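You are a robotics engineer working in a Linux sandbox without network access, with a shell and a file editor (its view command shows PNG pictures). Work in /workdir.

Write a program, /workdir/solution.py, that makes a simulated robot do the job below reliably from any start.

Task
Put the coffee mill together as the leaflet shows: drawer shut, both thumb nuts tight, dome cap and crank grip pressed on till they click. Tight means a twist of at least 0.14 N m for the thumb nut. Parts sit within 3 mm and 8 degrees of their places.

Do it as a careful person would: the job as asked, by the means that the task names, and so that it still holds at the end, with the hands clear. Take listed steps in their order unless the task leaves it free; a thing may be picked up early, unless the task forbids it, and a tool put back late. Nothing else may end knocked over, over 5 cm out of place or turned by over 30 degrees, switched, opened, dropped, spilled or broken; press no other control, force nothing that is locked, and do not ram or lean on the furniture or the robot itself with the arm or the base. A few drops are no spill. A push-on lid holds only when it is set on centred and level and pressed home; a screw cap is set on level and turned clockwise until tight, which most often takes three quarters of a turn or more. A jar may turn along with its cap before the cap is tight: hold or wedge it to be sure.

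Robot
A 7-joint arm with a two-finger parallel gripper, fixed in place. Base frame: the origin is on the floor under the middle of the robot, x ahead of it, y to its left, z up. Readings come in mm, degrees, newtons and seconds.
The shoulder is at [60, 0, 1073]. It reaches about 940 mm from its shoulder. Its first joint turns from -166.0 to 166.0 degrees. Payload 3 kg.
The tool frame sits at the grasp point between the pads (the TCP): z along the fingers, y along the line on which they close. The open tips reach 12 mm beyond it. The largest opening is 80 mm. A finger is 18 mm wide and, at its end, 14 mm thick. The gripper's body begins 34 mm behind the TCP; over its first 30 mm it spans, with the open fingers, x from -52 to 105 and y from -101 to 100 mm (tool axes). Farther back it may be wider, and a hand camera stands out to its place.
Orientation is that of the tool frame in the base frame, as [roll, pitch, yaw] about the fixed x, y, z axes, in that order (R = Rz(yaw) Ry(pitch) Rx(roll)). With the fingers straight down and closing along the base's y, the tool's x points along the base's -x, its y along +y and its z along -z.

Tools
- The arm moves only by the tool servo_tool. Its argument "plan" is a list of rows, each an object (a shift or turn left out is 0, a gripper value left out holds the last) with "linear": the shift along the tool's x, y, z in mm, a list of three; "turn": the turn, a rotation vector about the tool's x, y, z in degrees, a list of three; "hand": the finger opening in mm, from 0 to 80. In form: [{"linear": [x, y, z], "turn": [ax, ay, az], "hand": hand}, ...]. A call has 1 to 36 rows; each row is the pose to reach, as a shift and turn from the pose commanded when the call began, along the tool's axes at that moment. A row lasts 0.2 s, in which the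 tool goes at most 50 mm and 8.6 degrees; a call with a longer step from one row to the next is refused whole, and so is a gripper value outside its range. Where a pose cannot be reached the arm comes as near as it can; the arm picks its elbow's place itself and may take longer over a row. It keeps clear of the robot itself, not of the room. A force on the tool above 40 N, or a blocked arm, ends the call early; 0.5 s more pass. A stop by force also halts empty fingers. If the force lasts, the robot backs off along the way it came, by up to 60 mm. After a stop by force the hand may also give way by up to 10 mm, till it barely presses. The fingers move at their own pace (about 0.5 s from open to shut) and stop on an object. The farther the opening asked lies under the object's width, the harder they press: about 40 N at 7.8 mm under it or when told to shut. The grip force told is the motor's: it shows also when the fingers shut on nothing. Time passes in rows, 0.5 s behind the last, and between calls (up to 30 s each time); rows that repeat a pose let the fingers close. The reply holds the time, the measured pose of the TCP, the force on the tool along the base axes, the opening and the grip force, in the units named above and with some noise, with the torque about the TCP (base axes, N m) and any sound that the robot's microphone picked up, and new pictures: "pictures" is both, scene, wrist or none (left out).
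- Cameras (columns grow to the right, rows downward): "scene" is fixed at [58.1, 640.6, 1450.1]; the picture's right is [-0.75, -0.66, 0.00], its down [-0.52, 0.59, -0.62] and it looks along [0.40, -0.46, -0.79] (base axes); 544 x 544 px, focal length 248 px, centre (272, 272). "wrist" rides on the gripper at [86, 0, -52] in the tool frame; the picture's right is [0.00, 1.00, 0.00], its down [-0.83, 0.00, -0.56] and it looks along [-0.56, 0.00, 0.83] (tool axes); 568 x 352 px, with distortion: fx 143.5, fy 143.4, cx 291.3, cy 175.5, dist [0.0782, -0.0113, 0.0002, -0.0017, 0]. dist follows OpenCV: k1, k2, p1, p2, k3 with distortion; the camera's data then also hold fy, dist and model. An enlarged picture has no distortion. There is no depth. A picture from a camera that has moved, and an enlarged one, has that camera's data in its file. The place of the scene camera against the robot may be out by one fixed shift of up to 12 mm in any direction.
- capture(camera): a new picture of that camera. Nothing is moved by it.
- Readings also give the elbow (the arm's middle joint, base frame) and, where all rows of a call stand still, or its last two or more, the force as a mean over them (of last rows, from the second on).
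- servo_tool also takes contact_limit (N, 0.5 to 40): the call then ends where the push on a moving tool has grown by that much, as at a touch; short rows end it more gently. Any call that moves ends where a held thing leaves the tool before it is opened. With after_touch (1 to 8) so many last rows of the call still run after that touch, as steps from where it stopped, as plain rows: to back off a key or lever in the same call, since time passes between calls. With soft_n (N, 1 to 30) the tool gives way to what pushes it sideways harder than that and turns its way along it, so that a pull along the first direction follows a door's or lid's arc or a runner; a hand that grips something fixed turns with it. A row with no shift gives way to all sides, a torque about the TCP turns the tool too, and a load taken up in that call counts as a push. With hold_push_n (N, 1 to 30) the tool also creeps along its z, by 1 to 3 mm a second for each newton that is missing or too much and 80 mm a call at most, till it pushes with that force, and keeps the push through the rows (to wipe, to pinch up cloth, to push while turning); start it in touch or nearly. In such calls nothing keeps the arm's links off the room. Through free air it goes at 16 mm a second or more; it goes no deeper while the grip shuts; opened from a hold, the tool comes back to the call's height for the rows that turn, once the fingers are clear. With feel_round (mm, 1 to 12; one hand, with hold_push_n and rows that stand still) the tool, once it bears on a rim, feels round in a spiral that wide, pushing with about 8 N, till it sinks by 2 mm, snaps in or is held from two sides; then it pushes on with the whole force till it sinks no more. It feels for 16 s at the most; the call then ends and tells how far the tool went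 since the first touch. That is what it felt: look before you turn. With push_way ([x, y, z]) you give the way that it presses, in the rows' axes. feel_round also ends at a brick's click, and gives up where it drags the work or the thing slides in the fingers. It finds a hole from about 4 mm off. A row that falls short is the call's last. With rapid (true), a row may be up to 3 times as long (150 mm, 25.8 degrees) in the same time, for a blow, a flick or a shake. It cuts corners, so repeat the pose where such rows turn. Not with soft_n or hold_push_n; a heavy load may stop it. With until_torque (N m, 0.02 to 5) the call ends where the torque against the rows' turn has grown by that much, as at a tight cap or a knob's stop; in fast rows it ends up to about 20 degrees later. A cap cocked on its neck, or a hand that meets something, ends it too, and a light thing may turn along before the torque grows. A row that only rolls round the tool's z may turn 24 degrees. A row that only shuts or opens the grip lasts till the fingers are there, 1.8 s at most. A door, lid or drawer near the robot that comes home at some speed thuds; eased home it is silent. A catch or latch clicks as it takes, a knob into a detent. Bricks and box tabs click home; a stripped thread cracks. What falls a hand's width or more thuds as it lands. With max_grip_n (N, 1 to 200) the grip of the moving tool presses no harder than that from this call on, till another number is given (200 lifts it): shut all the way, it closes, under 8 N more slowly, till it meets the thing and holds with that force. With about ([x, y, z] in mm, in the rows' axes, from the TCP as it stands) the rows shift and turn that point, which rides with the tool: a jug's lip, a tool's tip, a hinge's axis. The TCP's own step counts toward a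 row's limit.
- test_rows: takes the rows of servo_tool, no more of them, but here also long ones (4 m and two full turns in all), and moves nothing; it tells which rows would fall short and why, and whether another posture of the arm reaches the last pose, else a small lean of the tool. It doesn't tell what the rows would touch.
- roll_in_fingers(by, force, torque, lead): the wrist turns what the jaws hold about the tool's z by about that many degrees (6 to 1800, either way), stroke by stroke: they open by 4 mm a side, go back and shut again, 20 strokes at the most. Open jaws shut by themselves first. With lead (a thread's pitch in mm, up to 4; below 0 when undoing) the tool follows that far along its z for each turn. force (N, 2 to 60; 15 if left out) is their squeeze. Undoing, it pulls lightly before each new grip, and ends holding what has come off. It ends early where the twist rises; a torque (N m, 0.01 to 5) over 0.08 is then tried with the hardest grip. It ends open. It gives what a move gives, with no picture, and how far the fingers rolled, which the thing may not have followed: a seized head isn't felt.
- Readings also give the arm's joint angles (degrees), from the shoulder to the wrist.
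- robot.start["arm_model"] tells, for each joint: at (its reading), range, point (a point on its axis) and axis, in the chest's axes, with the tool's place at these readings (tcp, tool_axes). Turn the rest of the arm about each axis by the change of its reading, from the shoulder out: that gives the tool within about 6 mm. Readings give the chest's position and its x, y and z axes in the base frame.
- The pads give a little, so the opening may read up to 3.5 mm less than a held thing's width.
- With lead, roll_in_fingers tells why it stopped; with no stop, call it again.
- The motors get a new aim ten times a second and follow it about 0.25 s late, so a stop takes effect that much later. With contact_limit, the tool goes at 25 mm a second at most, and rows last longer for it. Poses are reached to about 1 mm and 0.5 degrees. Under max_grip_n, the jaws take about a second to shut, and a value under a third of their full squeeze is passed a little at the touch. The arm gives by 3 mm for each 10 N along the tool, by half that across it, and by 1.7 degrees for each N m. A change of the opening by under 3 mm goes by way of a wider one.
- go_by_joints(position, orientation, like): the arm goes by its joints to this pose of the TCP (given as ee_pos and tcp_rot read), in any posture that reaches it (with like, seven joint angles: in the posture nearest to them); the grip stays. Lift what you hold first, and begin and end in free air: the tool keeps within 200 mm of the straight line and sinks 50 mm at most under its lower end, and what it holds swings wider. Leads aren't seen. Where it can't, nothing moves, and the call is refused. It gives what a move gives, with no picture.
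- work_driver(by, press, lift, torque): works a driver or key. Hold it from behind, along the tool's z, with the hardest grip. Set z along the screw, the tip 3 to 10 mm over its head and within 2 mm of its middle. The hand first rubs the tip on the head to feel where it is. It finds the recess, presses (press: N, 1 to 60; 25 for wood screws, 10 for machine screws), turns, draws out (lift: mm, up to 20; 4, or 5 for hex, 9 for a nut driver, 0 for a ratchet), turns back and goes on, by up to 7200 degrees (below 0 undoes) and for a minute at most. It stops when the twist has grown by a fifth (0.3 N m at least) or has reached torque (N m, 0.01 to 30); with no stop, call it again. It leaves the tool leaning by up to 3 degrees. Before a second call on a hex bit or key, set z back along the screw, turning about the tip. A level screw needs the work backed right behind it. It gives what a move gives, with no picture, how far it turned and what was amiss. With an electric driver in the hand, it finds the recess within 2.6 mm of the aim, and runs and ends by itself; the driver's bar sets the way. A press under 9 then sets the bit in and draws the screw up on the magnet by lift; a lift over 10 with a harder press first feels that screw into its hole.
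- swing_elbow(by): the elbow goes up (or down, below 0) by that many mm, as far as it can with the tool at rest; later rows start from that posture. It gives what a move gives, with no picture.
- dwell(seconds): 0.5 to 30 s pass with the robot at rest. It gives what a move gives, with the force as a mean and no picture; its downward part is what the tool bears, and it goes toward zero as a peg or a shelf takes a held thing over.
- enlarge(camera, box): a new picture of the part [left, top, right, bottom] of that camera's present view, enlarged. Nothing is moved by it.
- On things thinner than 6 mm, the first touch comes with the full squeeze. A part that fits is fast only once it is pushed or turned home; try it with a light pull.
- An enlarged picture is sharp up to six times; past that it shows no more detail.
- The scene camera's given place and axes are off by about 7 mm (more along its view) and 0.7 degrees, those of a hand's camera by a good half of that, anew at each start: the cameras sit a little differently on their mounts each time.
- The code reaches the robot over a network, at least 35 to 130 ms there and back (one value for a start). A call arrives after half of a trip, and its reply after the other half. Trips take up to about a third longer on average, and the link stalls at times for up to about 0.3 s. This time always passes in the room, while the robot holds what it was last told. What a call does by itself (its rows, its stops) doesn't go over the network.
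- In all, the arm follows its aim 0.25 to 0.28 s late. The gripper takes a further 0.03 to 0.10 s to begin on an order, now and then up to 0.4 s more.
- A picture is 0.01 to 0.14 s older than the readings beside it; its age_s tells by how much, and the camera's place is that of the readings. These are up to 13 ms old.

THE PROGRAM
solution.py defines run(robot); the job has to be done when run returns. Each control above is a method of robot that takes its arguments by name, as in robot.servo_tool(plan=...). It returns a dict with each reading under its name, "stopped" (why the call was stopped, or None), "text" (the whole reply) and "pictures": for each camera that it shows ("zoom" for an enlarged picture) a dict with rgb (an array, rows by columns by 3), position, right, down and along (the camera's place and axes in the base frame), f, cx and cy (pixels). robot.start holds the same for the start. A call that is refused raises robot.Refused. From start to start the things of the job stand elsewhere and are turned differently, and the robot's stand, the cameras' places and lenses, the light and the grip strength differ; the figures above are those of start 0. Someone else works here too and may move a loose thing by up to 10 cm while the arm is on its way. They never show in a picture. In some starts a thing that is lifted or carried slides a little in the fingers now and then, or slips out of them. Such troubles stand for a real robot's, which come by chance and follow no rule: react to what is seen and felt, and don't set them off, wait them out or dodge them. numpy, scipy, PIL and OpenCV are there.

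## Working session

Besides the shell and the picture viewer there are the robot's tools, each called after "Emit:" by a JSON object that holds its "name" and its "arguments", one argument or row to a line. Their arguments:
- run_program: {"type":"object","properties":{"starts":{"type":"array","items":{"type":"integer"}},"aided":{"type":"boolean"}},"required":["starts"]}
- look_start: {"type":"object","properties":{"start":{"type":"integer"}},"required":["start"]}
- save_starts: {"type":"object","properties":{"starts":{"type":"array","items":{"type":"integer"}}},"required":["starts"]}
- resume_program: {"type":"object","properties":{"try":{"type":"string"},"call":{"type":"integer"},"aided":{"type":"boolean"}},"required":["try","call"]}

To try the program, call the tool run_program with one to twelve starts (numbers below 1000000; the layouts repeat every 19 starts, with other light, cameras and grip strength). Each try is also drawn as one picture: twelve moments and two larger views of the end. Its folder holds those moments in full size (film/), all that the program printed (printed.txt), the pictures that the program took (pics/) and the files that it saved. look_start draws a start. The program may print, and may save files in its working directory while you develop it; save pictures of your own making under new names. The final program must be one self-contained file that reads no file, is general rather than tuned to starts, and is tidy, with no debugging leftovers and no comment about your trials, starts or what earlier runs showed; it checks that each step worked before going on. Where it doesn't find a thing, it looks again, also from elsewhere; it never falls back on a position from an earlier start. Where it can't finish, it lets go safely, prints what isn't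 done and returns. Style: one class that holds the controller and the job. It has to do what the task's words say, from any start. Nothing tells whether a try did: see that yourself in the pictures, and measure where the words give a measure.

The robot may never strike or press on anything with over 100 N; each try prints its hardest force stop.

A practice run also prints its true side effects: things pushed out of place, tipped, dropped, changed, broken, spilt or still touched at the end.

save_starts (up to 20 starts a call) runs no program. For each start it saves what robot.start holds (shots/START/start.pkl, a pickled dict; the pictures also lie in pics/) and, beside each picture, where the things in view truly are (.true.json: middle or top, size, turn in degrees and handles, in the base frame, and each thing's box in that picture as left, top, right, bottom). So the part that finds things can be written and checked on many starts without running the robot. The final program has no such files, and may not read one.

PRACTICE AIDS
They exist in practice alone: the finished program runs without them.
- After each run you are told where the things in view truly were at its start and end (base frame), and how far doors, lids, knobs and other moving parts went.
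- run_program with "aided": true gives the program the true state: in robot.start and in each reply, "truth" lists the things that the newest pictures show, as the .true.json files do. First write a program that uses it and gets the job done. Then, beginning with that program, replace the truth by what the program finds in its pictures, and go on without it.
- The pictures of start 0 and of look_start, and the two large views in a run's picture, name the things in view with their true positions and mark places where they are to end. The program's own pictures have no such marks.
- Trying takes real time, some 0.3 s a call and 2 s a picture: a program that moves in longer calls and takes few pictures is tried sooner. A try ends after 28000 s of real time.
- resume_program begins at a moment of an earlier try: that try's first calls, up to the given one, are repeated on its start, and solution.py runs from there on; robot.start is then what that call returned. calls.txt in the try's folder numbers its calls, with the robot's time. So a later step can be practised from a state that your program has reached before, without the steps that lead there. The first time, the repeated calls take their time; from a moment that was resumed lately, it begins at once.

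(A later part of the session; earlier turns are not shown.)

Emit:
{"name": "run_program", "arguments": {
  "starts": [771,776,769,768,760,761,762,763,764,765,766,767]
}}

```text
start 771: the program ran to its end; ended at 1406 s after 1066 calls; force stops 0; side effects: none; picture: runs/047_start771/film.png
truly, at the start (base frame, mm): coffee mill case middle [437.0, 341.0, 787.0], turned -77.0 degrees; burr ring middle [466.0, 568.0, 750.0], turned 100.0 degrees; mill spindle middle [403.0, 509.0, 807.0], turned -45.0 degrees; bean hopper middle [623.0, 276.0, 769.0], turned -42.0 degrees; spindle sleeve middle [271.0, 414.0, 746.0], turned -128.0 degrees; setting wheel middle [379.0, 673.0, 744.0], turned -86.0 degrees; mill crank middle [557.0, 125.0, 750.0], turned 18.0 degrees; mill drawer middle [150.0, 567.0, 758.0], turned -17.0 degrees; thumb nut middle [525.0, 27.0, 749.0], turned -56.0 degrees; thumb nut middle [637.0, 76.0, 749.0], turned -5.0 degrees; dome cap middle [334.0, 535.0, 762.0], turned -60.0 degrees; crank grip middle [262.0, 353.0, 759.0], turned -89.0 degrees; leaflet middle [714.0, 391.0, 888.0], turned -43.0 degrees; parts block middle [343.0, 527.0, 747.0], turned -45.0 degrees
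truly, at the end (base frame, mm): coffee mill case middle [417.0, 303.0, 787.0], turned -1.0 degrees; burr ring middle [417.0, 303.0, 818.0], turned 81.0 degrees; mill spindle middle [417.0, 302.0, 861.0], turned -61.0 degrees; bean hopper middle [417.0, 302.0, 849.0], turned -1.0 degrees; setting wheel middle [418.0, 303.0, 895.0], turned -116.0 degrees; mill crank middle [455.0, 302.0, 907.0], turned -1.0 degrees; mill drawer middle [417.0, 276.0, 774.0], turned -1.0 degrees; thumb nut middle [370.0, 257.0, 833.0], turned -21.0 degrees; thumb nut middle [463.0, 348.0, 833.0], turned 2.0 degrees; dome cap middle [418.0, 303.0, 925.0], turned -78.0 degrees; crank grip middle [494.0, 301.0, 919.0], turned -104.0 degrees; leaflet middle [714.0, 391.0, 888.0], turned -43.0 degrees; parts block middle [343.0, 527.0, 747.0], turned -45.0 degrees
truly, parts that move: light switch rocker turns from -7 (shut) to 7 (open) degrees: 7 at the start, 7 to 7 on the way, 7 at the end
The coffee mill is put together.

start 776: the program ran to its end; ended at 1234 s after 904 calls; force stops 0; side effects: none; picture: runs/047_start776/film.png
truly, at the start (base frame, mm): coffee mill case middle [662.0, 283.0, 787.0], turned -63.0 degrees; burr ring middle [611.0, 509.0, 750.0], turned -107.0 degrees; mill spindle middle [540.0, 455.0, 807.0], turned -41.0 degrees; bean hopper middle [781.0, 154.0, 769.0], turned 121.0 degrees; spindle sleeve middle [342.0, 327.0, 746.0], turned 56.0 degrees; setting wheel middle [474.0, 436.0, 758.0], turned -175.0 degrees; mill crank middle [683.0, 32.0, 750.0], turned -144.0 degrees; mill drawer middle [282.0, 427.0, 758.0], turned -93.0 degrees; thumb nut middle [464.0, 169.0, 749.0], turned -179.0 degrees; thumb nut middle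 [565.0, 165.0, 749.0], turned -60.0 degrees; dome cap middle [598.0, 426.0, 748.0], turned -48.0 degrees; crank grip middle [538.0, 616.0, 759.0], turned 44.0 degrees
truly, at the end (base frame, mm): coffee mill case middle [583.0, 284.0, 787.0], turned -72.0 degrees; burr ring middle [583.0, 284.0, 818.0], turned -120.0 degrees; mill spindle middle [584.0, 283.0, 861.0], turned -54.0 degrees; bean hopper middle [584.0, 283.0, 849.0], turned 108.0 degrees; setting wheel middle [584.0, 282.0, 895.0], turned 171.0 degrees; mill crank middle [594.0, 246.0, 906.0], turned -75.0 degrees; mill drawer middle [557.0, 276.0, 774.0], turned -72.0 degrees; thumb nut middle [641.0, 254.0, 833.0], turned 144.0 degrees; thumb nut middle [525.0, 313.0, 833.0], turned 158.0 degrees; dome cap middle [584.0, 282.0, 925.0], turned -31.0 degrees; crank grip middle [604.0, 208.0, 918.0], turned 1.0 degrees; parts block middle [479.0, 468.0, 747.0], turned -41.0 degrees; leaflet middle [846.0, 341.0, 888.0], turned -45.0 degrees
truly, parts that move: light switch rocker turns from -7 (shut) to 7 (open) degrees: 7 at the start, 7 to 7 on the way, 7 at the end
The coffee mill is put together.

start 769: the program ran to its end; ended at 2465 s after 1753 calls; force stops 0; side effects: none; picture: runs/047_start769/film.png
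truly, at the start (base frame, mm): coffee mill case middle [516.0, 429.0, 787.0], turned -61.0 degrees; burr ring middle [264.0, 534.0, 750.0], turned 137.0 degrees; mill spindle middle [482.0, 606.0, 807.0], turned -35.0 degrees; bean hopper middle [644.0, 290.0, 769.0], turned 81.0 degrees; spindle sleeve middle [186.0, 497.0, 746.0], turned 96.0 degrees; setting wheel middle [264.0, 666.0, 744.0], turned 135.0 degrees; mill crank middle [444.0, 290.0, 750.0], turned 49.0 degrees; mill drawer middle [306.0, 407.0, 758.0], turned -123.0 degrees; thumb nut middle [558.0, 209.0, 749.0], turned -50.0 degrees; thumb nut middle [411.0, 340.0, 749.0], turned 173.0 degrees; dome cap middle [321.0, 592.0, 748.0], turned 82.0 degrees; crank grip middle [347.0, 525.0, 759.0], turned -66.0 degrees; parts block middle [420.0, 613.0, 747.0], turned -35.0 degrees; leaflet middle [758.0, 482.0, 888.0], turned -45.0 degrees
truly, at the end (base frame, mm): coffee mill case middle [516.0, 426.0, 787.0], turned -97.0 degrees; burr ring middle [516.0, 426.0, 818.0], turned 115.0 degrees; mill spindle middle [516.0, 425.0, 861.0], turned -42.0 degrees; bean hopper middle [516.0, 425.0, 849.0], turned 83.0 degrees; setting wheel middle [516.0, 424.0, 895.0], turned 97.0 degrees; mill crank middle [513.0, 387.0, 907.0], turned -95.0 degrees; mill drawer middle [489.0, 429.0, 774.0], turned -97.0 degrees; thumb nut middle [556.0, 375.0, 833.0], turned -64.0 degrees; thumb nut middle [476.0, 477.0, 833.0], turned 100.0 degrees; dome cap middle [516.0, 424.0, 925.0], turned 59.0 degrees; crank grip middle [509.0, 349.0, 919.0], turned -89.0 degrees; parts block middle [420.0, 613.0, 747.0], turned -35.0 degrees; leaflet middle [758.0, 482.0, 888.0], turned -45.0 degrees
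Fitting the drawer: the case left the fingers.
Fitting the thumb nut: the thumb nut left the fingers.
Fitting the thumb nut: the thumb nut left the fingers.
Fitting the thumb nut: something is in the hand's way.
Fitting the thumb nut: the thumb nut left the fingers.
Fitting the thumb nut: the thumb nut is not where it was.
Fitting the setting wheel: the setting wheel left the fingers.
The coffee mill is put together.

start 768: the program ran to its end; ended at 1548 s after 1219 calls; force stops 0; side effects: none; picture: runs/047_start768/film.png
truly, at the start (base frame, mm): coffee mill case middle [446.0, 292.0, 787.0], turned 129.0 degrees; burr ring middle [340.0, 665.0, 750.0], turned -85.0 degrees; mill spindle middle [478.0, 552.0, 807.0], turned -44.0 degrees; bean hopper middle [632.0, 180.0, 769.0], turned -22.0 degrees; spindle sleeve middle [237.0, 502.0, 746.0], turned -74.0 degrees; setting wheel middle [140.0, 594.0, 744.0], turned 68.0 degrees; mill crank middle [583.0, 344.0, 750.0], turned -53.0 degrees; mill drawer middle [275.0, 385.0, 758.0], turned 49.0 degrees; thumb nut middle [501.0, 136.0, 749.0], turned -126.0 degrees; thumb nut middle [408.0, 153.0, 749.0], turned 93.0 degrees; dome cap middle [497.0, 592.0, 748.0], turned 160.0 degrees; crank grip middle [308.0, 459.0, 759.0], turned -122.0 degrees
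truly, at the end (base frame, mm): coffee mill case middle [384.0, 311.0, 787.0], turned -82.0 degrees; burr ring middle [385.0, 311.0, 818.0], turned -89.0 degrees; mill spindle middle [385.0, 310.0, 861.0], turned -51.0 degrees; bean hopper middle [385.0, 310.0, 849.0], turned 99.0 degrees; setting wheel middle [385.0, 310.0, 895.0], turned 32.0 degrees; mill crank middle [392.0, 272.0, 907.0], turned -80.0 degrees; mill drawer middle [358.0, 307.0, 774.0], turned -82.0 degrees; thumb nut middle [437.0, 272.0, 833.0], turned -125.0 degrees; thumb nut middle [332.0, 350.0, 833.0], turned 112.0 degrees; dome cap middle [386.0, 309.0, 924.0], turned 10.0 degrees; crank grip middle [399.0, 235.0, 920.0], turned -143.0 degrees; parts block middle [418.0, 569.0, 747.0], turned -44.0 degrees; leaflet middle [712.0, 394.0, 888.0], turned -45.0 degrees
truly, parts that move: light switch rocker turns from -7 (shut) to 7 (open) degrees: 7 at the start, 7 to 7 on the way, 7 at the end
Fitting the drawer: the drawer is not where it was.
Fitting the dome cap: the fingers missed the dome cap.
The coffee mill is put together.

start 760: the program ran to its end; ended at 1339 s after 1015 calls; force stops 0; side effects: none; picture: runs/047_start760/film.png
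truly, at the start (base frame, mm): coffee mill case middle [591.0, 372.0, 787.0], turned -140.0 degrees; burr ring middle [426.0, 588.0, 759.0], turned 63.0 degrees; mill spindle middle [452.0, 500.0, 807.0], turned -47.0 degrees; bean hopper middle [700.0, 155.0, 769.0], turned 4.0 degrees; spindle sleeve middle [358.0, 673.0, 746.0], turned 65.0 degrees; setting wheel middle [521.0, 474.0, 744.0], turned -46.0 degrees; mill crank middle [546.0, 215.0, 750.0], turned -112.0 degrees; mill drawer middle [228.0, 466.0, 758.0], turned -58.0 degrees; thumb nut middle [392.0, 329.0, 749.0], turned -73.0 degrees; thumb nut middle [455.0, 185.0, 749.0], turned -44.0 degrees; dome cap middle [277.0, 573.0, 748.0], turned 17.0 degrees; crank grip middle [474.0, 653.0, 759.0], turned 35.0 degrees
truly, at the end (base frame, mm): coffee mill case middle [530.0, 351.0, 787.0], turned -63.0 degrees; burr ring middle [531.0, 352.0, 818.0], turned 2.0 degrees; mill spindle middle [531.0, 351.0, 861.0], turned -64.0 degrees; bean hopper middle [531.0, 351.0, 849.0], turned 117.0 degrees; setting wheel middle [532.0, 350.0, 895.0], turned -48.0 degrees; mill crank middle [549.0, 317.0, 907.0], turned -62.0 degrees; mill drawer middle [506.0, 340.0, 774.0], turned -63.0 degrees; thumb nut middle [468.0, 372.0, 833.0], turned -117.0 degrees; thumb nut middle [592.0, 331.0, 833.0], turned -71.0 degrees; dome cap middle [532.0, 350.0, 924.0], turned -16.0 degrees; crank grip middle [568.0, 283.0, 920.0], turned 1.0 degrees; parts block middle [392.0, 519.0, 747.0], turned -47.0 degrees; leaflet middle [785.0, 397.0, 888.0], turned -44.0 degrees
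Fitting the thumb nut: the thumb nut is not where it was.
The coffee mill is put together.

start 761: the program ran to its end; ended at 1327 s after 953 calls; force stops 0; side effects: none; picture: runs/047_start761/film.png
truly, at the start (base frame, mm): coffee mill case middle [540.0, 352.0, 787.0], turned -39.0 degrees; burr ring middle [322.0, 628.0, 750.0], turned -69.0 degrees; mill spindle middle [515.0, 523.0, 807.0], turned -39.0 degrees; bean hopper middle [638.0, 194.0, 769.0], turned 125.0 degrees; spindle sleeve middle [369.0, 210.0, 746.0], turned 156.0 degrees; setting wheel middle [440.0, 543.0, 758.0], turned -60.0 degrees; mill crank middle [436.0, 197.0, 750.0], turned -120.0 degrees; mill drawer middle [226.0, 360.0, 758.0], turned 37.0 degrees; thumb nut middle [360.0, 286.0, 749.0], turned 33.0 degrees; thumb nut middle [372.0, 433.0, 749.0], turned -163.0 degrees; dome cap middle [424.0, 279.0, 748.0], turned 30.0 degrees; crank grip middle [312.0, 375.0, 759.0], turned 22.0 degrees
truly, at the end (base frame, mm): coffee mill case middle [619.0, 171.0, 787.0], turned -72.0 degrees; burr ring middle [619.0, 172.0, 818.0], turned -121.0 degrees; mill spindle middle [620.0, 171.0, 861.0], turned -81.0 degrees; bean hopper middle [620.0, 171.0, 849.0], turned 108.0 degrees; setting wheel middle [620.0, 171.0, 895.0], turned -103.0 degrees; mill crank middle [631.0, 135.0, 907.0], turned -72.0 degrees; mill drawer middle [593.0, 162.0, 774.0], turned -72.0 degrees; thumb nut middle [561.0, 201.0, 833.0], turned 71.0 degrees; thumb nut middle [677.0, 142.0, 833.0], turned 134.0 degrees; dome cap middle [620.0, 171.0, 925.0], turned 3.0 degrees; crank grip middle [643.0, 98.0, 920.0], turned -21.0 degrees; leaflet middle [748.0, 359.0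, 888.0], turned -45.0 degrees; light switch rocker middle [874.0, 308.0, 1193.0], turned to 7.0 degrees (shut -7.0, open 7.0)
truly, parts that move: light switch rocker turns from -7 (shut) to 7 (open) degrees: 7 at the start, 7 to 7 on the way, 7 at the end
The coffee mill is put together.

start 762: the program ran to its end; ended at 1370 s after 1090 calls; force stops 0; side effects: none; picture: runs/047_start762/film.png
truly, at the start (base frame, mm): coffee mill case middle [616.0, 277.0, 787.0], turned -45.0 degrees; burr ring middle [336.0, 501.0, 750.0], turned 106.0 degrees; mill spindle middle [529.0, 399.0, 807.0], turned -47.0 degrees; bean hopper middle [669.0, 9.0, 769.0], turned -2.0 degrees; spindle sleeve middle [377.0, 318.0, 746.0], turned -50.0 degrees; setting wheel middle [312.0, 412.0, 744.0], turned -175.0 degrees; mill crank middle [477.0, 218.0, 750.0], turned 134.0 degrees; mill drawer middle [288.0, 301.0, 758.0], turned -160.0 degrees; thumb nut middle [538.0, 79.0, 749.0], turned 131.0 degrees; thumb nut middle [505.0, 134.0, 749.0], turned -139.0 degrees; dome cap middle [380.0, 238.0, 748.0], turned 36.0 degrees; crank grip middle [404.0, 162.0, 759.0], turned 102.0 degrees; cup peg middle [173.0, 576.0, 787.0], turned -45.0 degrees; spoon pot middle [134.0, 481.0, 782.0], turned -45.0 degrees; cup peg middle [216.0, 619.0, 787.0], turned -45.0 degrees; rack post middle [258.0, 661.0, 813.0], turned -45.0 degrees
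truly, at the end (base frame, mm): coffee mill case middle [610.0, 175.0, 787.0], turned 49.0 degrees; burr ring middle [610.0, 176.0, 818.0], turned 49.0 degrees; mill spindle middle [611.0, 176.0, 861.0], turned -73.0 degrees; bean hopper middle [611.0, 176.0, 849.0], turned 49.0 degrees; setting wheel middle [612.0, 177.0, 895.0], turned 145.0 degrees; mill crank middle [636.0, 205.0, 907.0], turned 49.0 degrees; mill drawer middle [631.0, 158.0, 774.0], turned 49.0 degrees; thumb nut middle [606.0, 240.0, 833.0], turned 113.0 degrees; thumb nut middle [614.0, 110.0, 833.0], turned -155.0 degrees; dome cap middle [611.0, 177.0, 925.0], turned 10.0 degrees; crank grip middle [661.0, 235.0, 919.0], turned 91.0 degrees; leaflet middle [817.0, 296.0, 888.0], turned -44.0 degrees; light switch rocker middle [944.0, 237.0, 1193.0], turned to 7.0 degrees (shut -7.0, open 7.0)
truly, parts that move: light switch rocker turns from -7 (shut) to 7 (open) degrees: 7 at the start, 7 to 7 on the way, 7 at the end
The coffee mill is put together.

start 763: the program ran to its end; ended at 1359 s after 1066 calls; force stops 0; side effects: none; picture: runs/047_start763/film.png
truly, at the start (base frame, mm): coffee mill case middle [712.0, 430.0, 787.0], turned 110.0 degrees; burr ring middle [543.0, 332.0, 750.0], turned -82.0 degrees; mill spindle middle [616.0, 538.0, 807.0], turned -51.0 degrees; bean hopper middle [839.0, 244.0, 769.0], turned -139.0 degrees; setting wheel middle [433.0, 652.0, 744.0], turned -170.0 degrees; mill crank middle [673.0, 250.0, 750.0], turned 27.0 degrees; mill drawer middle [450.0, 398.0, 758.0], turned -82.0 degrees; thumb nut middle [745.0, 207.0, 749.0], turned 55.0 degrees; thumb nut middle [591.0, 369.0, 749.0], turned 131.0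 degrees; dome cap middle [563.0, 515.0, 762.0], turned 75.0 degrees; crank grip middle [435.0, 509.0, 759.0], turned -127.0 degrees
truly, at the end (base frame, mm): coffee mill case middle [654.0, 390.0, 787.0], turned -31.0 degrees; burr ring middle [654.0, 390.0, 818.0], turned -83.0 degrees; mill spindle middle [654.0, 390.0, 861.0], turned -65.0 degrees; bean hopper middle [654.0, 389.0, 849.0], turned 149.0 degrees; setting wheel middle [654.0, 390.0, 895.0], turned 148.0 degrees; mill crank middle [687.0, 371.0, 907.0], turned -31.0 degrees; mill drawer middle [640.0, 366.0, 774.0], turned -31.0 degrees; thumb nut middle [717.0, 405.0, 833.0], turned 60.0 degrees; thumb nut middle [591.0, 374.0, 833.0], turned 106.0 degrees; dome cap middle [654.0, 390.0, 924.0], turned 59.0 degrees; crank grip middle [719.0, 351.0, 921.0], turned 142.0 degrees; parts block middle [558.0, 561.0, 747.0], turned -51.0 degrees; leaflet middle [918.0, 474.0, 888.0], turned -44.0 degrees
truly, parts that move: light switch rocker turns from -7 (shut) to 7 (open) degrees: 7 at the start, 7 to 7 on the way, 7 at the end
Fitting the crank: the arm met something on its way.
The coffee mill is put together.

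start 764: the program ran to its end; ended at 1324 s after 983 calls; force stops 0; side effects: none; picture: runs/047_start764/film.png
truly, at the start (base frame, mm): coffee mill case middle [648.0, 374.0, 787.0], turned -48.0 degrees; burr ring middle [395.0, 592.0, 750.0], turned 77.0 degrees; mill spindle middle [571.0, 482.0, 807.0], turned -36.0 degrees; bean hopper middle [794.0, 233.0, 769.0], turned -117.0 degrees; spindle sleeve middle [342.0, 349.0, 746.0], turned -106.0 degrees; setting wheel middle [538.0, 431.0, 758.0], turned -102.0 degrees; mill crank middle [557.0, 156.0, 750.0], turned 105.0 degrees; mill drawer middle [460.0, 302.0, 758.0], turned -61.0 degrees; thumb nut middle [595.0, 258.0, 749.0], turned 30.0 degrees; thumb nut middle [609.0, 93.0, 749.0], turned 12.0 degrees; dome cap middle [517.0, 537.0, 762.0], turned -141.0 degrees; crank grip middle [332.0, 543.0, 759.0], turned -160.0 degrees
truly, at the end (base frame, mm): coffee mill case middle [608.0, 314.0, 787.0], turned -78.0 degrees; burr ring middle [608.0, 314.0, 818.0], turned 44.0 degrees; mill spindle middle [609.0, 314.0, 861.0], turned -56.0 degrees; bean hopper middle [608.0, 313.0, 849.0], turned -78.0 degrees; setting wheel middle [609.0, 313.0, 895.0], turned -90.0 degrees; mill crank middle [617.0, 276.0, 907.0], turned -78.0 degrees; mill drawer middle [581.0, 309.0, 774.0], turned -78.0 degrees; thumb nut middle [663.0, 278.0, 833.0], turned 6.0 degrees; thumb nut middle [553.0, 349.0, 833.0], turned 18.0 degrees; dome cap middle [609.0, 313.0, 924.0], turned -160.0 degrees; crank grip middle [625.0, 239.0, 921.0], turned 153.0 degrees; parts block middle [509.0, 490.0, 747.0], turned -36.0 degrees; leaflet middle [882.0, 362.0, 888.0], turned -43.0 degrees
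truly, parts that move: light switch rocker turns from -7 (shut) to 7 (open) degrees: 7 at the start, 7 to 7 on the way, 7 at the end
The coffee mill is put together.

start 765: the program ran to its end; ended at 1064 s after 946 calls; force stops 0; side effects: none; picture: runs/047_start765/film.png
truly, at the start (base frame, mm): coffee mill case middle [612.0, 333.0, 787.0], turned 39.0 degrees; burr ring middle [493.0, 260.0, 750.0], turned 168.0 degrees; mill spindle middle [471.0, 517.0, 807.0], turned -34.0 degrees; bean hopper middle [715.0, 175.0, 769.0], turned -131.0 degrees; spindle sleeve middle [553.0, 613.0, 746.0], turned 103.0 degrees; setting wheel middle [239.0, 464.0, 744.0], turned -105.0 degrees; mill crank middle [544.0, 160.0, 750.0], turned 152.0 degrees; mill drawer middle [316.0, 316.0, 758.0], turned -4.0 degrees; thumb nut middle [500.0, 410.0, 749.0], turned -163.0 degrees; thumb nut middle [402.0, 275.0, 749.0], turned 104.0 degrees; dome cap middle [222.0, 522.0, 748.0], turned -101.0 degrees; crank grip middle [195.0, 427.0, 759.0], turned 180.0 degrees; parts block middle [408.0, 524.0, 747.0], turned -34.0 degrees
truly, at the end (base frame, mm): coffee mill case middle [608.0, 254.0, 787.0], turned -122.0 degrees; burr ring middle [621.0, 70.0, 750.0], turned 146.0 degrees; mill spindle middle [471.0, 517.0, 807.0], turned -34.0 degrees; bean hopper middle [715.0, 175.0, 769.0], turned -131.0 degrees; spindle sleeve middle [553.0, 613.0, 746.0], turned 103.0 degrees; setting wheel middle [239.0, 464.0, 744.0], turned -105.0 degrees; mill crank middle [544.0, 160.0, 750.0], turned 152.0 degrees; mill drawer middle [519.0, 338.0, 758.0], turned -36.0 degrees; thumb nut middle [500.0, 410.0, 749.0], turned -163.0 degrees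; thumb nut middle [402.0, 275.0, 749.0], turned 104.0 degrees; dome cap middle [222.0, 522.0, 748.0], turned -101.0 degrees; crank grip middle [195.0, 427.0, 759.0], turned 180.0 degrees; leaflet middle [769.0, 399.0, 888.0], turned -46.0 degrees; parts block middle [408.0, 524.0, 747.0], turned -34.0 degrees
Fitting the drawer: the mill is not where it was.
Fitting the drawer: the mill is not where it was.
Fitting the drawer: the mill is not where it was.
Fitting the drawer: there is no room to set the drawer down.
Fitting the drawer: there is no room to set the drawer down.
Fitting the drawer: the arm fell short.
Fitting the drawer: there is no room to set the drawer down.
Fitting the drawer: there is no room to set the drawer down.
Fitting the drawer: the arm fell short.
Fitting the drawer: there is no room to set the drawer down.
Fitting the drawer: there is no room to set the drawer down.
Fitting the drawer: there is no room to set the drawer down.
Stopped: 12 attempts failed. Not done: drawer, burr ring, spindle, hopper, thumb nut, thumb nut, sleeve, setting wheel, crank, dome cap, crank grip.

start 766: the program ran to its end; ended at 1798 s after 1457 calls; force stops 0; side effects: none; picture: runs/047_start766/film.png
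truly, at the start (base frame, mm): coffee mill case middle [657.0, 332.0, 787.0], turned 144.0 degrees; burr ring middle [366.0, 522.0, 750.0], turned -99.0 degrees; mill spindle middle [648.0, 515.0, 807.0], turned -37.0 degrees; bean hopper middle [852.0, 121.0, 769.0], turned 96.0 degrees; spindle sleeve middle [411.0, 411.0, 746.0], turned -164.0 degrees; setting wheel middle [617.0, 655.0, 744.0], turned 100.0 degrees; mill crank middle [659.0, 145.0, 750.0], turned -92.0 degrees; mill drawer middle [460.0, 310.0, 758.0], turned 39.0 degrees; thumb nut middle [777.0, 23.0, 749.0], turned -30.0 degrees; thumb nut middle [577.0, 230.0, 749.0], turned 67.0 degrees; dome cap middle [507.0, 557.0, 762.0], turned 68.0 degrees; crank grip middle [470.0, 698.0, 759.0], turned 42.0 degrees; spoon pot middle [205.0, 552.0, 782.0], turned -45.0 degrees; cup peg middle [244.0, 647.0, 787.0], turned -45.0 degrees; cup peg middle [286.0, 689.0, 787.0], turned -45.0 degrees; post knob middle [160.0, 611.0, 751.0], turned -45.0 degrees
truly, at the end (base frame, mm): coffee mill case middle [519.0, 346.0, 787.0], turned -47.0 degrees; burr ring middle [519.0, 346.0, 818.0], turned -116.0 degrees; mill spindle middle [519.0, 345.0, 861.0], turned -30.0 degrees; bean hopper middle [519.0, 345.0, 849.0], turned -47.0 degrees; setting wheel middle [520.0, 344.0, 895.0], turned 91.0 degrees; mill crank middle [544.0, 315.0, 906.0], turned -50.0 degrees; mill drawer middle [499.0, 327.0, 774.0], turned -47.0 degrees; thumb nut middle [454.0, 348.0, 833.0], turned -77.0 degrees; thumb nut middle [584.0, 344.0, 833.0], turned 57.0 degrees; dome cap middle [520.0, 344.0, 925.0], turned 51.0 degrees; crank grip middle [568.0, 285.0, 919.0], turned 6.0 degrees; parts block middle [585.0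, 526.0, 747.0], turned -38.0 degrees; spoon pot middle [205.0, 552.0, 782.0], turned -45.0 degrees
truly, parts that move: light switch rocker turns from -7 (shut) to 7 (open) degrees: 7 at the start, 7 to 7 on the way, 7 at the end
Fitting the spindle: the spindle left the fingers.
Fitting the thumb nut: the thumb nut is not where it was.
Fitting the setting wheel: the setting wheel left the fingers.
Fitting the setting wheel: the setting wheel left the fingers.
Fitting the setting wheel: the setting wheel left the fingers.
Fitting the crank: the crank left the fingers.
The coffee mill is put together.

start 767: the program ran to its end; ended at 1353 s after 1092 calls; force stops 0; side effects: none; picture: runs/047_start767/film.png
truly, at the start (base frame, mm): coffee mill case middle [215.0, 618.0, 787.0], turned -117.0 degrees; burr ring middle [-222.0, 638.0, 750.0], turned 91.0 degrees; mill spindle middle [58.0, 675.0, 807.0], turned -2.0 degrees; bean hopper middle [400.0, 579.0, 769.0], turned 99.0 degrees; spindle sleeve middle [-99.0, 762.0, 746.0], turned 138.0 degrees; setting wheel middle [102.0, 403.0, 744.0], turned -138.0 degrees; mill crank middle [227.0, 435.0, 750.0], turned 145.0 degrees; mill drawer middle [42.0, 505.0, 758.0], turned -159.0 degrees; thumb nut middle [380.0, 402.0, 749.0], turned 145.0 degrees; thumb nut middle [385.0, 689.0, 749.0], turned -43.0 degrees; dome cap middle [-8.0, 717.0, 748.0], turned -107.0 degrees; crank grip middle [-89.0, 538.0, 759.0], turned -133.0 degrees; parts block middle [2.0, 647.0, 747.0], turned -2.0 degrees; leaflet middle [275.0, 783.0, 888.0], turned 0.0 degrees
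truly, at the end (base frame, mm): coffee mill case middle [219.0, 590.0, 787.0], turned -72.0 degrees; burr ring middle [219.0, 590.0, 818.0], turned 35.0 degrees; mill spindle middle [220.0, 589.0, 861.0], turned -29.0 degrees; bean hopper middle [220.0, 589.0, 849.0], turned 108.0 degrees; setting wheel middle [220.0, 588.0, 895.0], turned -151.0 degrees; mill crank middle [231.0, 552.0, 906.0], turned -73.0 degrees; mill drawer middle [193.0, 582.0, 774.0], turned -72.0 degrees; thumb nut middle [277.0, 561.0, 833.0], turned 121.0 degrees; thumb nut middle [161.0, 619.0, 833.0], turned -145.0 degrees; dome cap middle [221.0, 588.0, 925.0], turned -134.0 degrees; crank grip middle [243.0, 515.0, 919.0], turned -174.0 degrees; leaflet middle [275.0, 783.0, 888.0], turned 0.0 degrees; parts block middle [2.0, 647.0, 747.0], turned -2.0 degrees; light switch rocker middle [400.0, 836.0, 1193.0], turned to 7.0 degrees (shut -7.0, open 7.0)
truly, parts that move: light switch rocker turns from -7 (shut) to 7 (open) degrees: 7 at the start, 7 to 7 on the way, 7 at the end
The coffee mill is put together.
```

View /workdir/runs/047_start765/film.png

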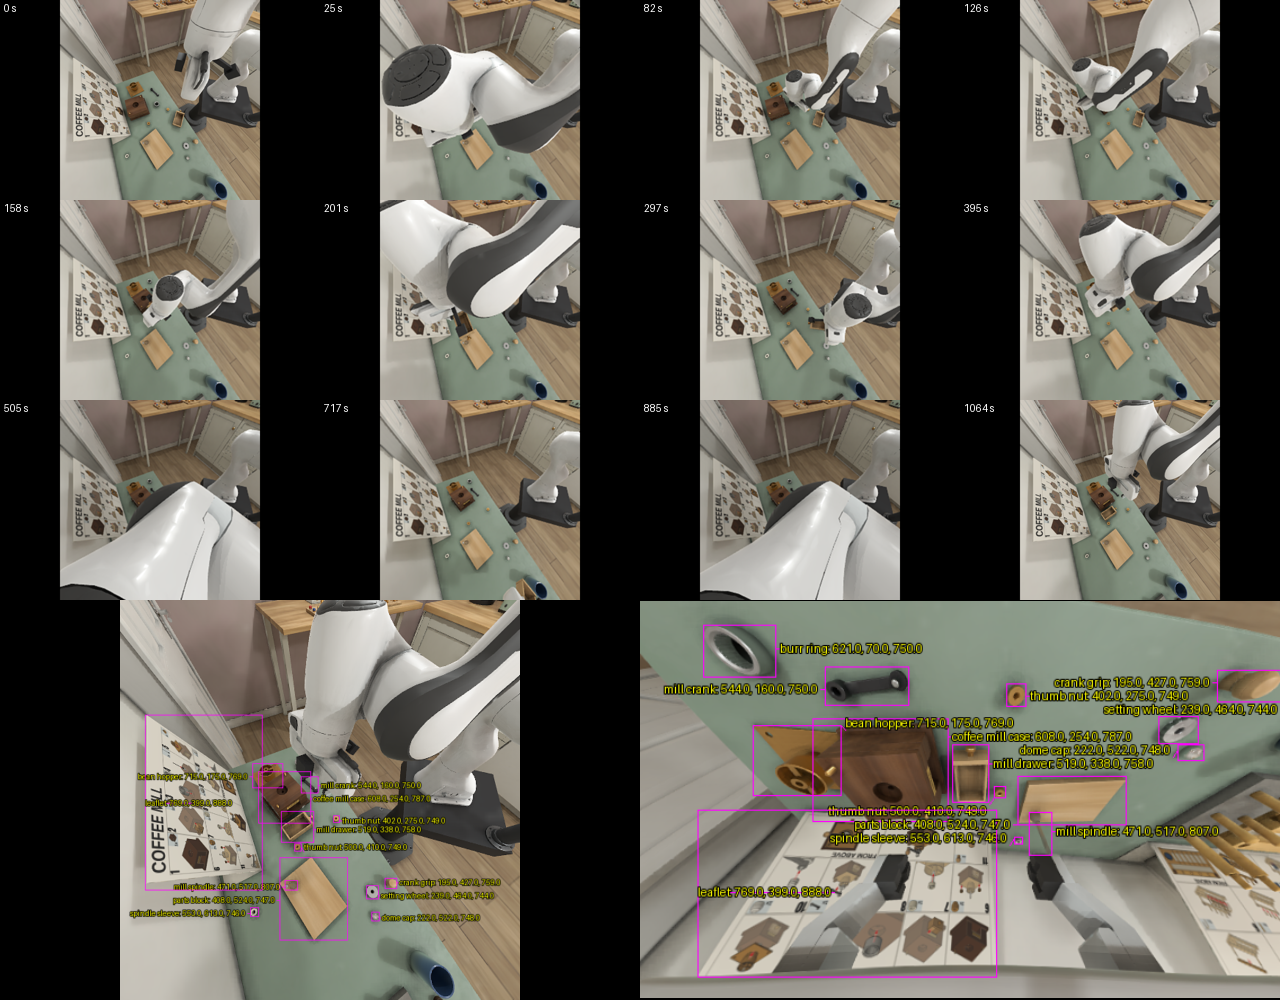

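```bash
cd /workdir; head -3 runs/047_start765/calls.txt | cut -c1-400; grep -v enlarge runs/047_start765/calls.txt | cut -c1-170 | sed -n 14,110p; ls runs/047_start765/pics | wc -l;  ls runs/047_start765/pics | head -5
```

```text
1 1.1 s dwell
2 1.2 s capture
3 1.4 s capture
58 40.9 s servo_tool
65 73.3 s servo_tool
66 75.0 s servo_tool
67 76.9 s servo_tool
69 78.1 s servo_tool
70 81.8 s servo_tool
72 83.3 s servo_tool
73 84.3 s servo_tool
74 85.8 s servo_tool
75 87.8 s servo_tool
77 90.2 s servo_tool
78 92.7 s servo_tool
79 93.9 s servo_tool
80 97.9 s servo_tool
81 99.3 s servo_tool
82 101.4 s servo_tool
84 102.9 s servo_tool
85 104.4 s servo_tool
86 107.7 s servo_tool
87 108.9 s servo_tool
89 110.2 s servo_tool
90 113.8 s servo_tool
92 115.2 s servo_tool
93 116.8 s servo_tool
94 118.3 s servo_tool
95 125.7 s servo_tool
96 127.8 s servo_tool
97 129.6 s servo_tool
98 131.7 s servo_tool
100 133.4 s servo_tool
101 134.4 s servo_tool
102 135.6 s swing_elbow
103 139.7 s servo_tool
104 141.2 s servo_tool
106 142.4 s servo_tool
107 145.9 s servo_tool
109 147.2 s servo_tool
110 148.6 s servo_tool
111 150.6 s servo_tool
113 152.4 s servo_tool
114 155.0 s servo_tool
116 157.8 s servo_tool
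117 159.6 s servo_tool
118 164.3 s servo_tool
123 168.6 s servo_tool
124 169.7 s servo_tool
130 174.4 s servo_tool
137 178.4 s servo_tool
144 183.2 s servo_tool
145 184.2 s servo_tool
152 186.6 s servo_tool
153 189.4 s servo_tool
154 190.5 s servo_tool
160 195.0 s servo_tool
161 196.0 s servo_tool
168 198.1 s servo_tool
169 200.6 s servo_tool
175 202.5 s servo_tool
176 205.8 s servo_tool
183 238.0 s servo_tool
184 240.1 s servo_tool
187 242.2 s servo_tool
188 243.3 s servo_tool
189 244.5 s servo_tool
190 245.6 s servo_tool
191 246.6 s servo_tool
194 248.9 s servo_tool
195 250.9 s servo_tool
196 252.2 s servo_tool
197 255.9 s servo_tool
198 257.2 s servo_tool
199 259.2 s servo_tool
201 280.7 s servo_tool
202 282.1 s servo_tool
203 283.6 s servo_tool
204 285.0 s servo_tool
206 286.4 s servo_tool
207 290.1 s servo_tool
209 291.4 s servo_tool
210 292.8 s servo_tool
211 294.9 s servo_tool
213 296.5 s servo_tool
214 298.6 s servo_tool
217 302.5 s servo_tool
219 304.4 s servo_tool
220 305.4 s servo_tool
221 306.5 s servo_tool
222 307.6 s servo_tool
224 310.3 s servo_tool
225 312.1 s servo_tool
226 313.1 s servo_tool
227 317.4 s servo_tool
228 318.4 s servo_tool
233 322.8 s servo_tool
234 323.8 s servo_tool
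241 328.5 s servo_tool
242 329.8 s swing_elbow
1170
000_scene.json
000_scene.png
000_wrist.json
000_wrist.png
002_wrist.json
```

```bash
cd /workdir; sed -n 112,124p runs/047_start765/calls.txt; sed -n 183,194p runs/047_start765/calls.txt;  sed -n 213,228p runs/047_start765/calls.txt; ls runs/047_start765/pics | grep png | awk -F_ '($1>=98 && $1<=120)||($1>=184&&$1<=225)' | tr '\n' ' '; python3 - <<'E'
import cv2,glob,numpy as np
ims=[]
for n in (99,112,115,185,186,192,193,215,216,218,223):
    g=glob.glob(f'runs/047_start765/pics/{n:03d}_*.png')
    if g:
        im=cv2.resize(cv2.imread(g[0]),(500,310)); cv2.putText(im,str(n),(5,25),0,0.9,(0,255,255),2); ims.append(im)
while len(ims)%3: ims.append(ims[0]*0)
cv2.imwrite('/tmp/s765.png',np.vstack([np.hstack(ims[i:i+3]) for i in range(0,len(ims),3)]))
E
```

```text
112 150.8 s enlarge
113 152.4 s servo_tool
114 155.0 s servo_tool
115 155.2 s enlarge
116 157.8 s servo_tool
117 159.6 s servo_tool
118 164.3 s servo_tool
119 164.4 s enlarge
120 164.6 s enlarge
121 164.8 s enlarge
122 164.9 s enlarge
123 168.6 s servo_tool
124 169.7 s servo_tool
183 238.0 s servo_tool
184 240.1 s servo_tool
185 240.3 s enlarge
186 240.5 s enlarge
187 242.2 s servo_tool
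188 243.3 s servo_tool
189 244.5 s servo_tool
190 245.6 s servo_tool
191 246.6 s servo_tool
192 246.8 s enlarge
193 247.1 s enlarge
194 248.9 s servo_tool
213 296.5 s servo_tool
214 298.6 s servo_tool
215 298.7 s enlarge
216 299.0 s enlarge
217 302.5 s servo_tool
218 302.7 s enlarge
219 304.4 s servo_tool
220 305.4 s servo_tool
221 306.5 s servo_tool
222 307.6 s servo_tool
223 307.7 s enlarge
224 310.3 s servo_tool
225 312.1 s servo_tool
226 313.1 s servo_tool
227 317.4 s servo_tool
228 318.4 s servo_tool
099_zoom.png 103_zoom.png 112_zoom.png 120_zoom.png 184_zoom.png 185_zoom.png 186_zoom.png 187_zoom.png 191_zoom.png 192_zoom.png 193_zoom.png 194_zoom.png 195_zoom.png 198_zoom.png 199_zoom.png 200_zoom.png 201_zoom.png 202_zoom.png 203_zoom.png 207_zoom.png 208_zoom.png 214_zoom.png 215_zoom.png 223_zoom.png 
```

View /tmp/s765.png

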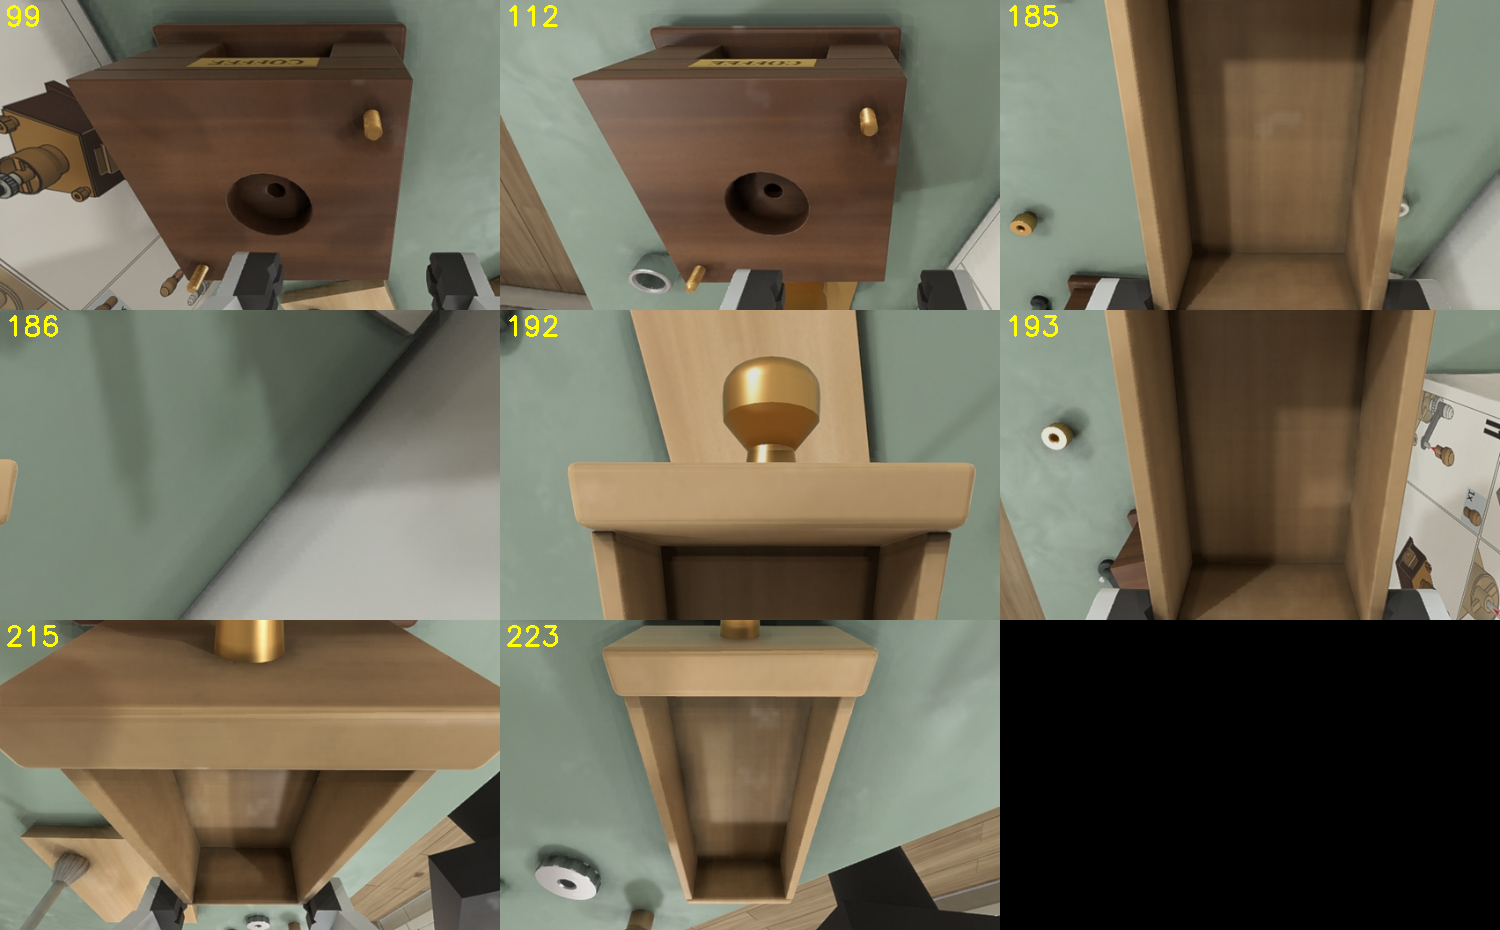

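```bash
cd /workdir; cat src/d_fitting.py | head -190; grep -n "def track" -A28 src/e_finding.py; grep -n "def make_view" -A22 src/c_pictures.py; cat runs/047_start765/pics/115_*.json
```

```text
# ---------------------------------------------------------------- fitting shapes to edges

FREE = (3, 3, 3, 6, 6, 6)
STANDING = (5, 5, 0.2, 0.02, 0.02, 6)
FIXED = (1e-4,) * 6


def make_part(kind, frame, slack=STANDING):
    """A shape at a pose; the slack tells how far each shift and turn of that pose may be out."""
    return Record(kind=kind, body=SHAPES[kind], frame=frame, slack=slack, score=0.0,
                  doubtful=tilt(frame) > 45, step=None, hold=None, turned=0, home=False)


def middle_of(part):
    return apply(part.frame, part.body.middle)


def cloud_of(parts):
    return np.concatenate([np.zeros((0, 3))] + [apply(part.frame, part.body.cloud) for part in parts])


def shows(view, point, radius):
    ahead = (point - view.frame[:3, 3]) @ view.frame[:3, 2]
    if ahead < radius + 20:
        return norm(point - view.frame[:3, 3]) < radius + 100
    return in_picture(view, project(view, point), -radius * view.focal / ahead)


def in_sight(view, points, others):
    """Which points lie in the picture and behind neither the fingers nor other parts."""
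    seen = in_picture(view, project(view, points), 4)
    for other in [*others, *view.cover]:
        if seen.any():
            back = inverse(other.frame)
            seen[seen] = ~hidden(other.body, apply(back, points[seen]), apply(back, view.frame[:3, 3]))
    return seen


def edges_in_sight(view, part, others):
    """Points on the part's visible edges, and the way that each edge runs in the picture."""
    rows = outline(part.body, apply(inverse(part.frame), view.frame[:3, 3])) @ part.frame[:3, :3].T
    points = rows[:, 0] + part.frame[:3, 3]
    seen = in_sight(view, points, [other for other in others if other is not part])
    return points[seen], unit(project(view, points[seen] + 0.1 * rows[seen, 1]) - project(view, points[seen]))


def match_edges(view, part, others, reach):
    """Picture edges across each of the part's edge points, and how part and camera move these."""
    points, along = edges_in_sight(view, part, others)
    if len(points) < 6:
        return None
    across = along[:, ::-1] * [1, -1]
    local = apply(inverse(view.frame), points)
    scale = view.focal / np.median(local[:, 2])
    run = np.arange(-int(reach * scale) - 4, int(reach * scale) + 5)
    pixels = project(view, points)[:, None] + run[:, None] * across[:, None]
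    lanes = np.float32([cv2.remap(view.rgb, np.float32(pixels + lane * along[:, None]), None, cv2.INTER_LINEAR,
                                  borderMode=cv2.BORDER_REPLICATE) for lane in range(-2, 3)])
    slope = norm(ndimage.gaussian_filter1d(lanes.mean(0), 0.9, axis=1, order=1), axis=-1)
    skew = norm(ndimage.gaussian_filter1d(lanes[3:].mean(0) - lanes[:2].mean(0), 0.9, axis=1), axis=-1) / 3
    before, at, after = slope[:, :-2], slope[:, 1:-1], slope[:, 2:]
    peak = (at > before) & (at >= after) & (at > 2 * skew[:, 1:-1]) & (at > 1.5)
    fraction = (before - after) / np.minimum(2 * (before - 2 * at + after), -1e-6)
    pull = np.c_[across, -(across * local[:, :2]).sum(1) / local[:, 2]] * view.focal / local[:, 2:]
    pull_outside = pull @ view.frame[:3, :3].T
    return Record(offsets=run[1:-1] + np.where(peak, fraction, 0), weights=peak * at ** 2 / (at ** 2 + 36), scale=scale,
                  by_part=np.c_[pull_outside, np.radians(np.cross(points - middle_of(part), pull_outside))],
                  by_camera=-np.c_[pull, np.radians(np.cross(local, pull))])


def best_matches(match, shifts, blur):
    """For each edge point, once shifted: the offset and weight of the likeliest edge, and their spread."""
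    spread = max(blur * match.scale, 0.7)
    weights = match.weights * np.exp(-0.5 * ((match.offsets - shifts[:, None]) / spread) ** 2)
    best = np.arange(len(weights)), weights.argmax(1)
    return match.offsets[best], weights[best], spread


def nudge(part, change):
    """Shifts a part and turns it about its middle."""
    middle = pose(part.body.middle)
    part.frame = moved(part.frame @ middle, change[:3], change[3:]) @ inverse(middle)


def fit(sightings, blurs, others=(), camera_slack=FIXED):
    """Moves parts, and the camera on its mount, till the outlines lie on edges in the parts' views.

    Each sighting is a part and its views. The blurs, in mm, tell how far off an edge may be in each round."""
    stiffness = 1 / np.concatenate([part.slack for part, _ in sightings] + [camera_slack]) ** 2
    gone = np.zeros(len(stiffness))
    for blur in blurs:
        matches = [(np.r_[6 * index:6 * index + 6, -6:0], match_edges(view, part, others, 2.5 * blur))
                   for index, (part, views) in enumerate(sightings)
                   for view in views if shows(view, middle_of(part), part.body.radius)]
        change = np.zeros(len(gone))
        for _ in range(5):
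            matrix, vector = np.diag(stiffness), -stiffness * gone
            for columns, match in matches:
                if match:
                    slopes = np.c_[match.by_part, match.by_camera]
                    offsets, weights, spread = best_matches(match, slopes @ change[columns], blur)
                    weighted = slopes.T * weights / (3 * spread) ** 2
                    matrix[np.ix_(columns, columns)] += weighted @ slopes
                    vector[columns] += weighted @ offsets
            change = np.linalg.solve(matrix, vector)
        gone += change
        for (part, _), share in zip(sightings, change.reshape(-1, 6)):
            nudge(part, share)
        for view in {id(view): view for _, views in sightings for view in views}.values():
            view.frame = view.frame @ pose(change[-6:-3], change[-3:])


def edge_score(part, views, others):
    """The share of the part's visible outline that lies on edges in the views."""
    matches = [match_edges(view, part, others, 1) for view in views if shows(view, middle_of(part), part.body.radius)]
    weights = [best_matches(match, np.zeros(1), 0.35)[1] for match in matches if match]
    return sum(map(np.sum, weights)) / (sum(map(len, weights)) + 10)


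def slide(part, views, others, changes):
    """Gives the part the best of many small changes of pose; tells how well its outline then fits."""
    changes = np.pad(changes, ((0, 0), (0, 6 - changes.shape[1])))
    reach = norm(changes[:, :3], axis=1).max() + np.radians(np.abs(changes[:, 3:]).max()) * part.body.radius
    totals, count = np.zeros(len(changes)), 10
    for view in views:
        match = shows(view, middle_of(part), part.body.radius) and match_edges(view, part, others, reach)
        if match:
            near = ndimage.maximum_filter1d(match.weights, 2 * int(0.6 * match.scale) + 1)
            near = ndimage.maximum_filter1d(ndimage.gaussian_filter1d(near, 0.4 * match.scale), 3)
            near -= near.mean(1, keepdims=True)
            columns = np.clip(changes @ match.by_part.T + near.shape[1] / 2, 0, near.shape[1] - 1).astype(int)
            totals += near[np.arange(len(near)), columns].sum(1)
            count += len(near)
    nudge(part, changes[(totals - 1e-3 * norm(changes, axis=1)).argmax()])
    return totals.max() / count


209:def track(part, views, others, reach=6):
210-    """Refits a part near its last pose; if the views do not bear that out, it keeps that pose."""
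211-    before, span = part.frame, np.linspace(-reach, reach, 13)
212-    slide(part, views, others, lattice(span, span))
213-    fit([(part, views)], (1.2, 0.7, 0.4, 0.25), others)
214-    part.score = edge_score(part, views, others)
215-    if part.score < LIKELY:
216-        part.frame = before
217-    return part.score >= LIKELY
218-
219-
220-def settle(part, floor, views, others):
221-    """The resting pose of a round part that close views of its surroundings bear out best."""
222-    span, foot = np.arange(-18, 18.1, 1.2), cloud_of([part])[:, 2].min() - floor
223-    guesses = [guess for level in levels_over(floor, others) if abs(level - foot) < 12
224-               for guess in rolled_over(part, floor + level, STANDING) if is_borne(guess, floor, others)]
225-    guesses = sorted(guesses, key=lambda guess: -slide(guess, views, others, lattice(span, span)))[:10]
226-    guesses.append(make_part(part.kind, part.frame, part.slack))
227-    for guess, reach in product(guesses, (4, 2)):
228-        track(guess, views, others, reach)
229-    return likeliest(guesses)
230-
231-
232-def find_pads(view, tool):
233-    """Where the view shows the dark pads of the shut fingers, between their pale backs."""
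234-    pads, shifts = make_part("pads", tool, (3, 3, 3, 0.01, 0.01, 0.01)), lattice(*[range(-14, 15)] * 3)
235-    pale, dark = (look_up(view.tones, project(view, apply(tool, lattice([8.7], (-y, y), (-4, 2, 7))) + shifts[:, None]))
236-                  for y in (10.5, 6.5))
237-    contrast = pale[..., 2].min(1) - dark[..., 2].max(1)
16:def make_view(picture):
17-    """A picture with its camera, both as told and as corrected."""
18-    rgb = np.ascontiguousarray(picture["rgb"], np.uint8)
19-    return Record(rgb=rgb, tones=tones_of(rgb), told=camera_frame(picture), frame=camera_frame(picture),
20-                  focal=picture["f"], centre=np.array([picture["cx"], picture["cy"]]) - 0.5,
21-                  bend=picture.get("dist", (0, 0))[:2], size=np.array(rgb.shape[1::-1]), cover=[])
22-
23-
24-def project(view, points):
25-    local = (points - view.frame[:3, 3]) @ view.frame[:3, :3]
26-    flat = local[..., :2] / np.maximum(local[..., 2:], 1e-3)
27-    if any(view.bend):
28-        square = (flat ** 2).sum(-1, keepdims=True).clip(max=5)
29-        flat = flat * (1 + view.bend[0] * square + view.bend[1] * square ** 2)
30-    return flat * view.focal + view.centre
31-
32-
33-def in_picture(view, pixels, margin=2):
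34-    return ((pixels >= margin) & (pixels < view.size - 1 - margin)).all(-1)
35-
36-
37-def look_up(image, pixels):
38-    columns = np.clip(pixels[..., 0] + 0.5, 0, image.shape[1] - 1).astype(int)cat: 'runs/047_start765/pics/115_*.json': No such file or directory
```

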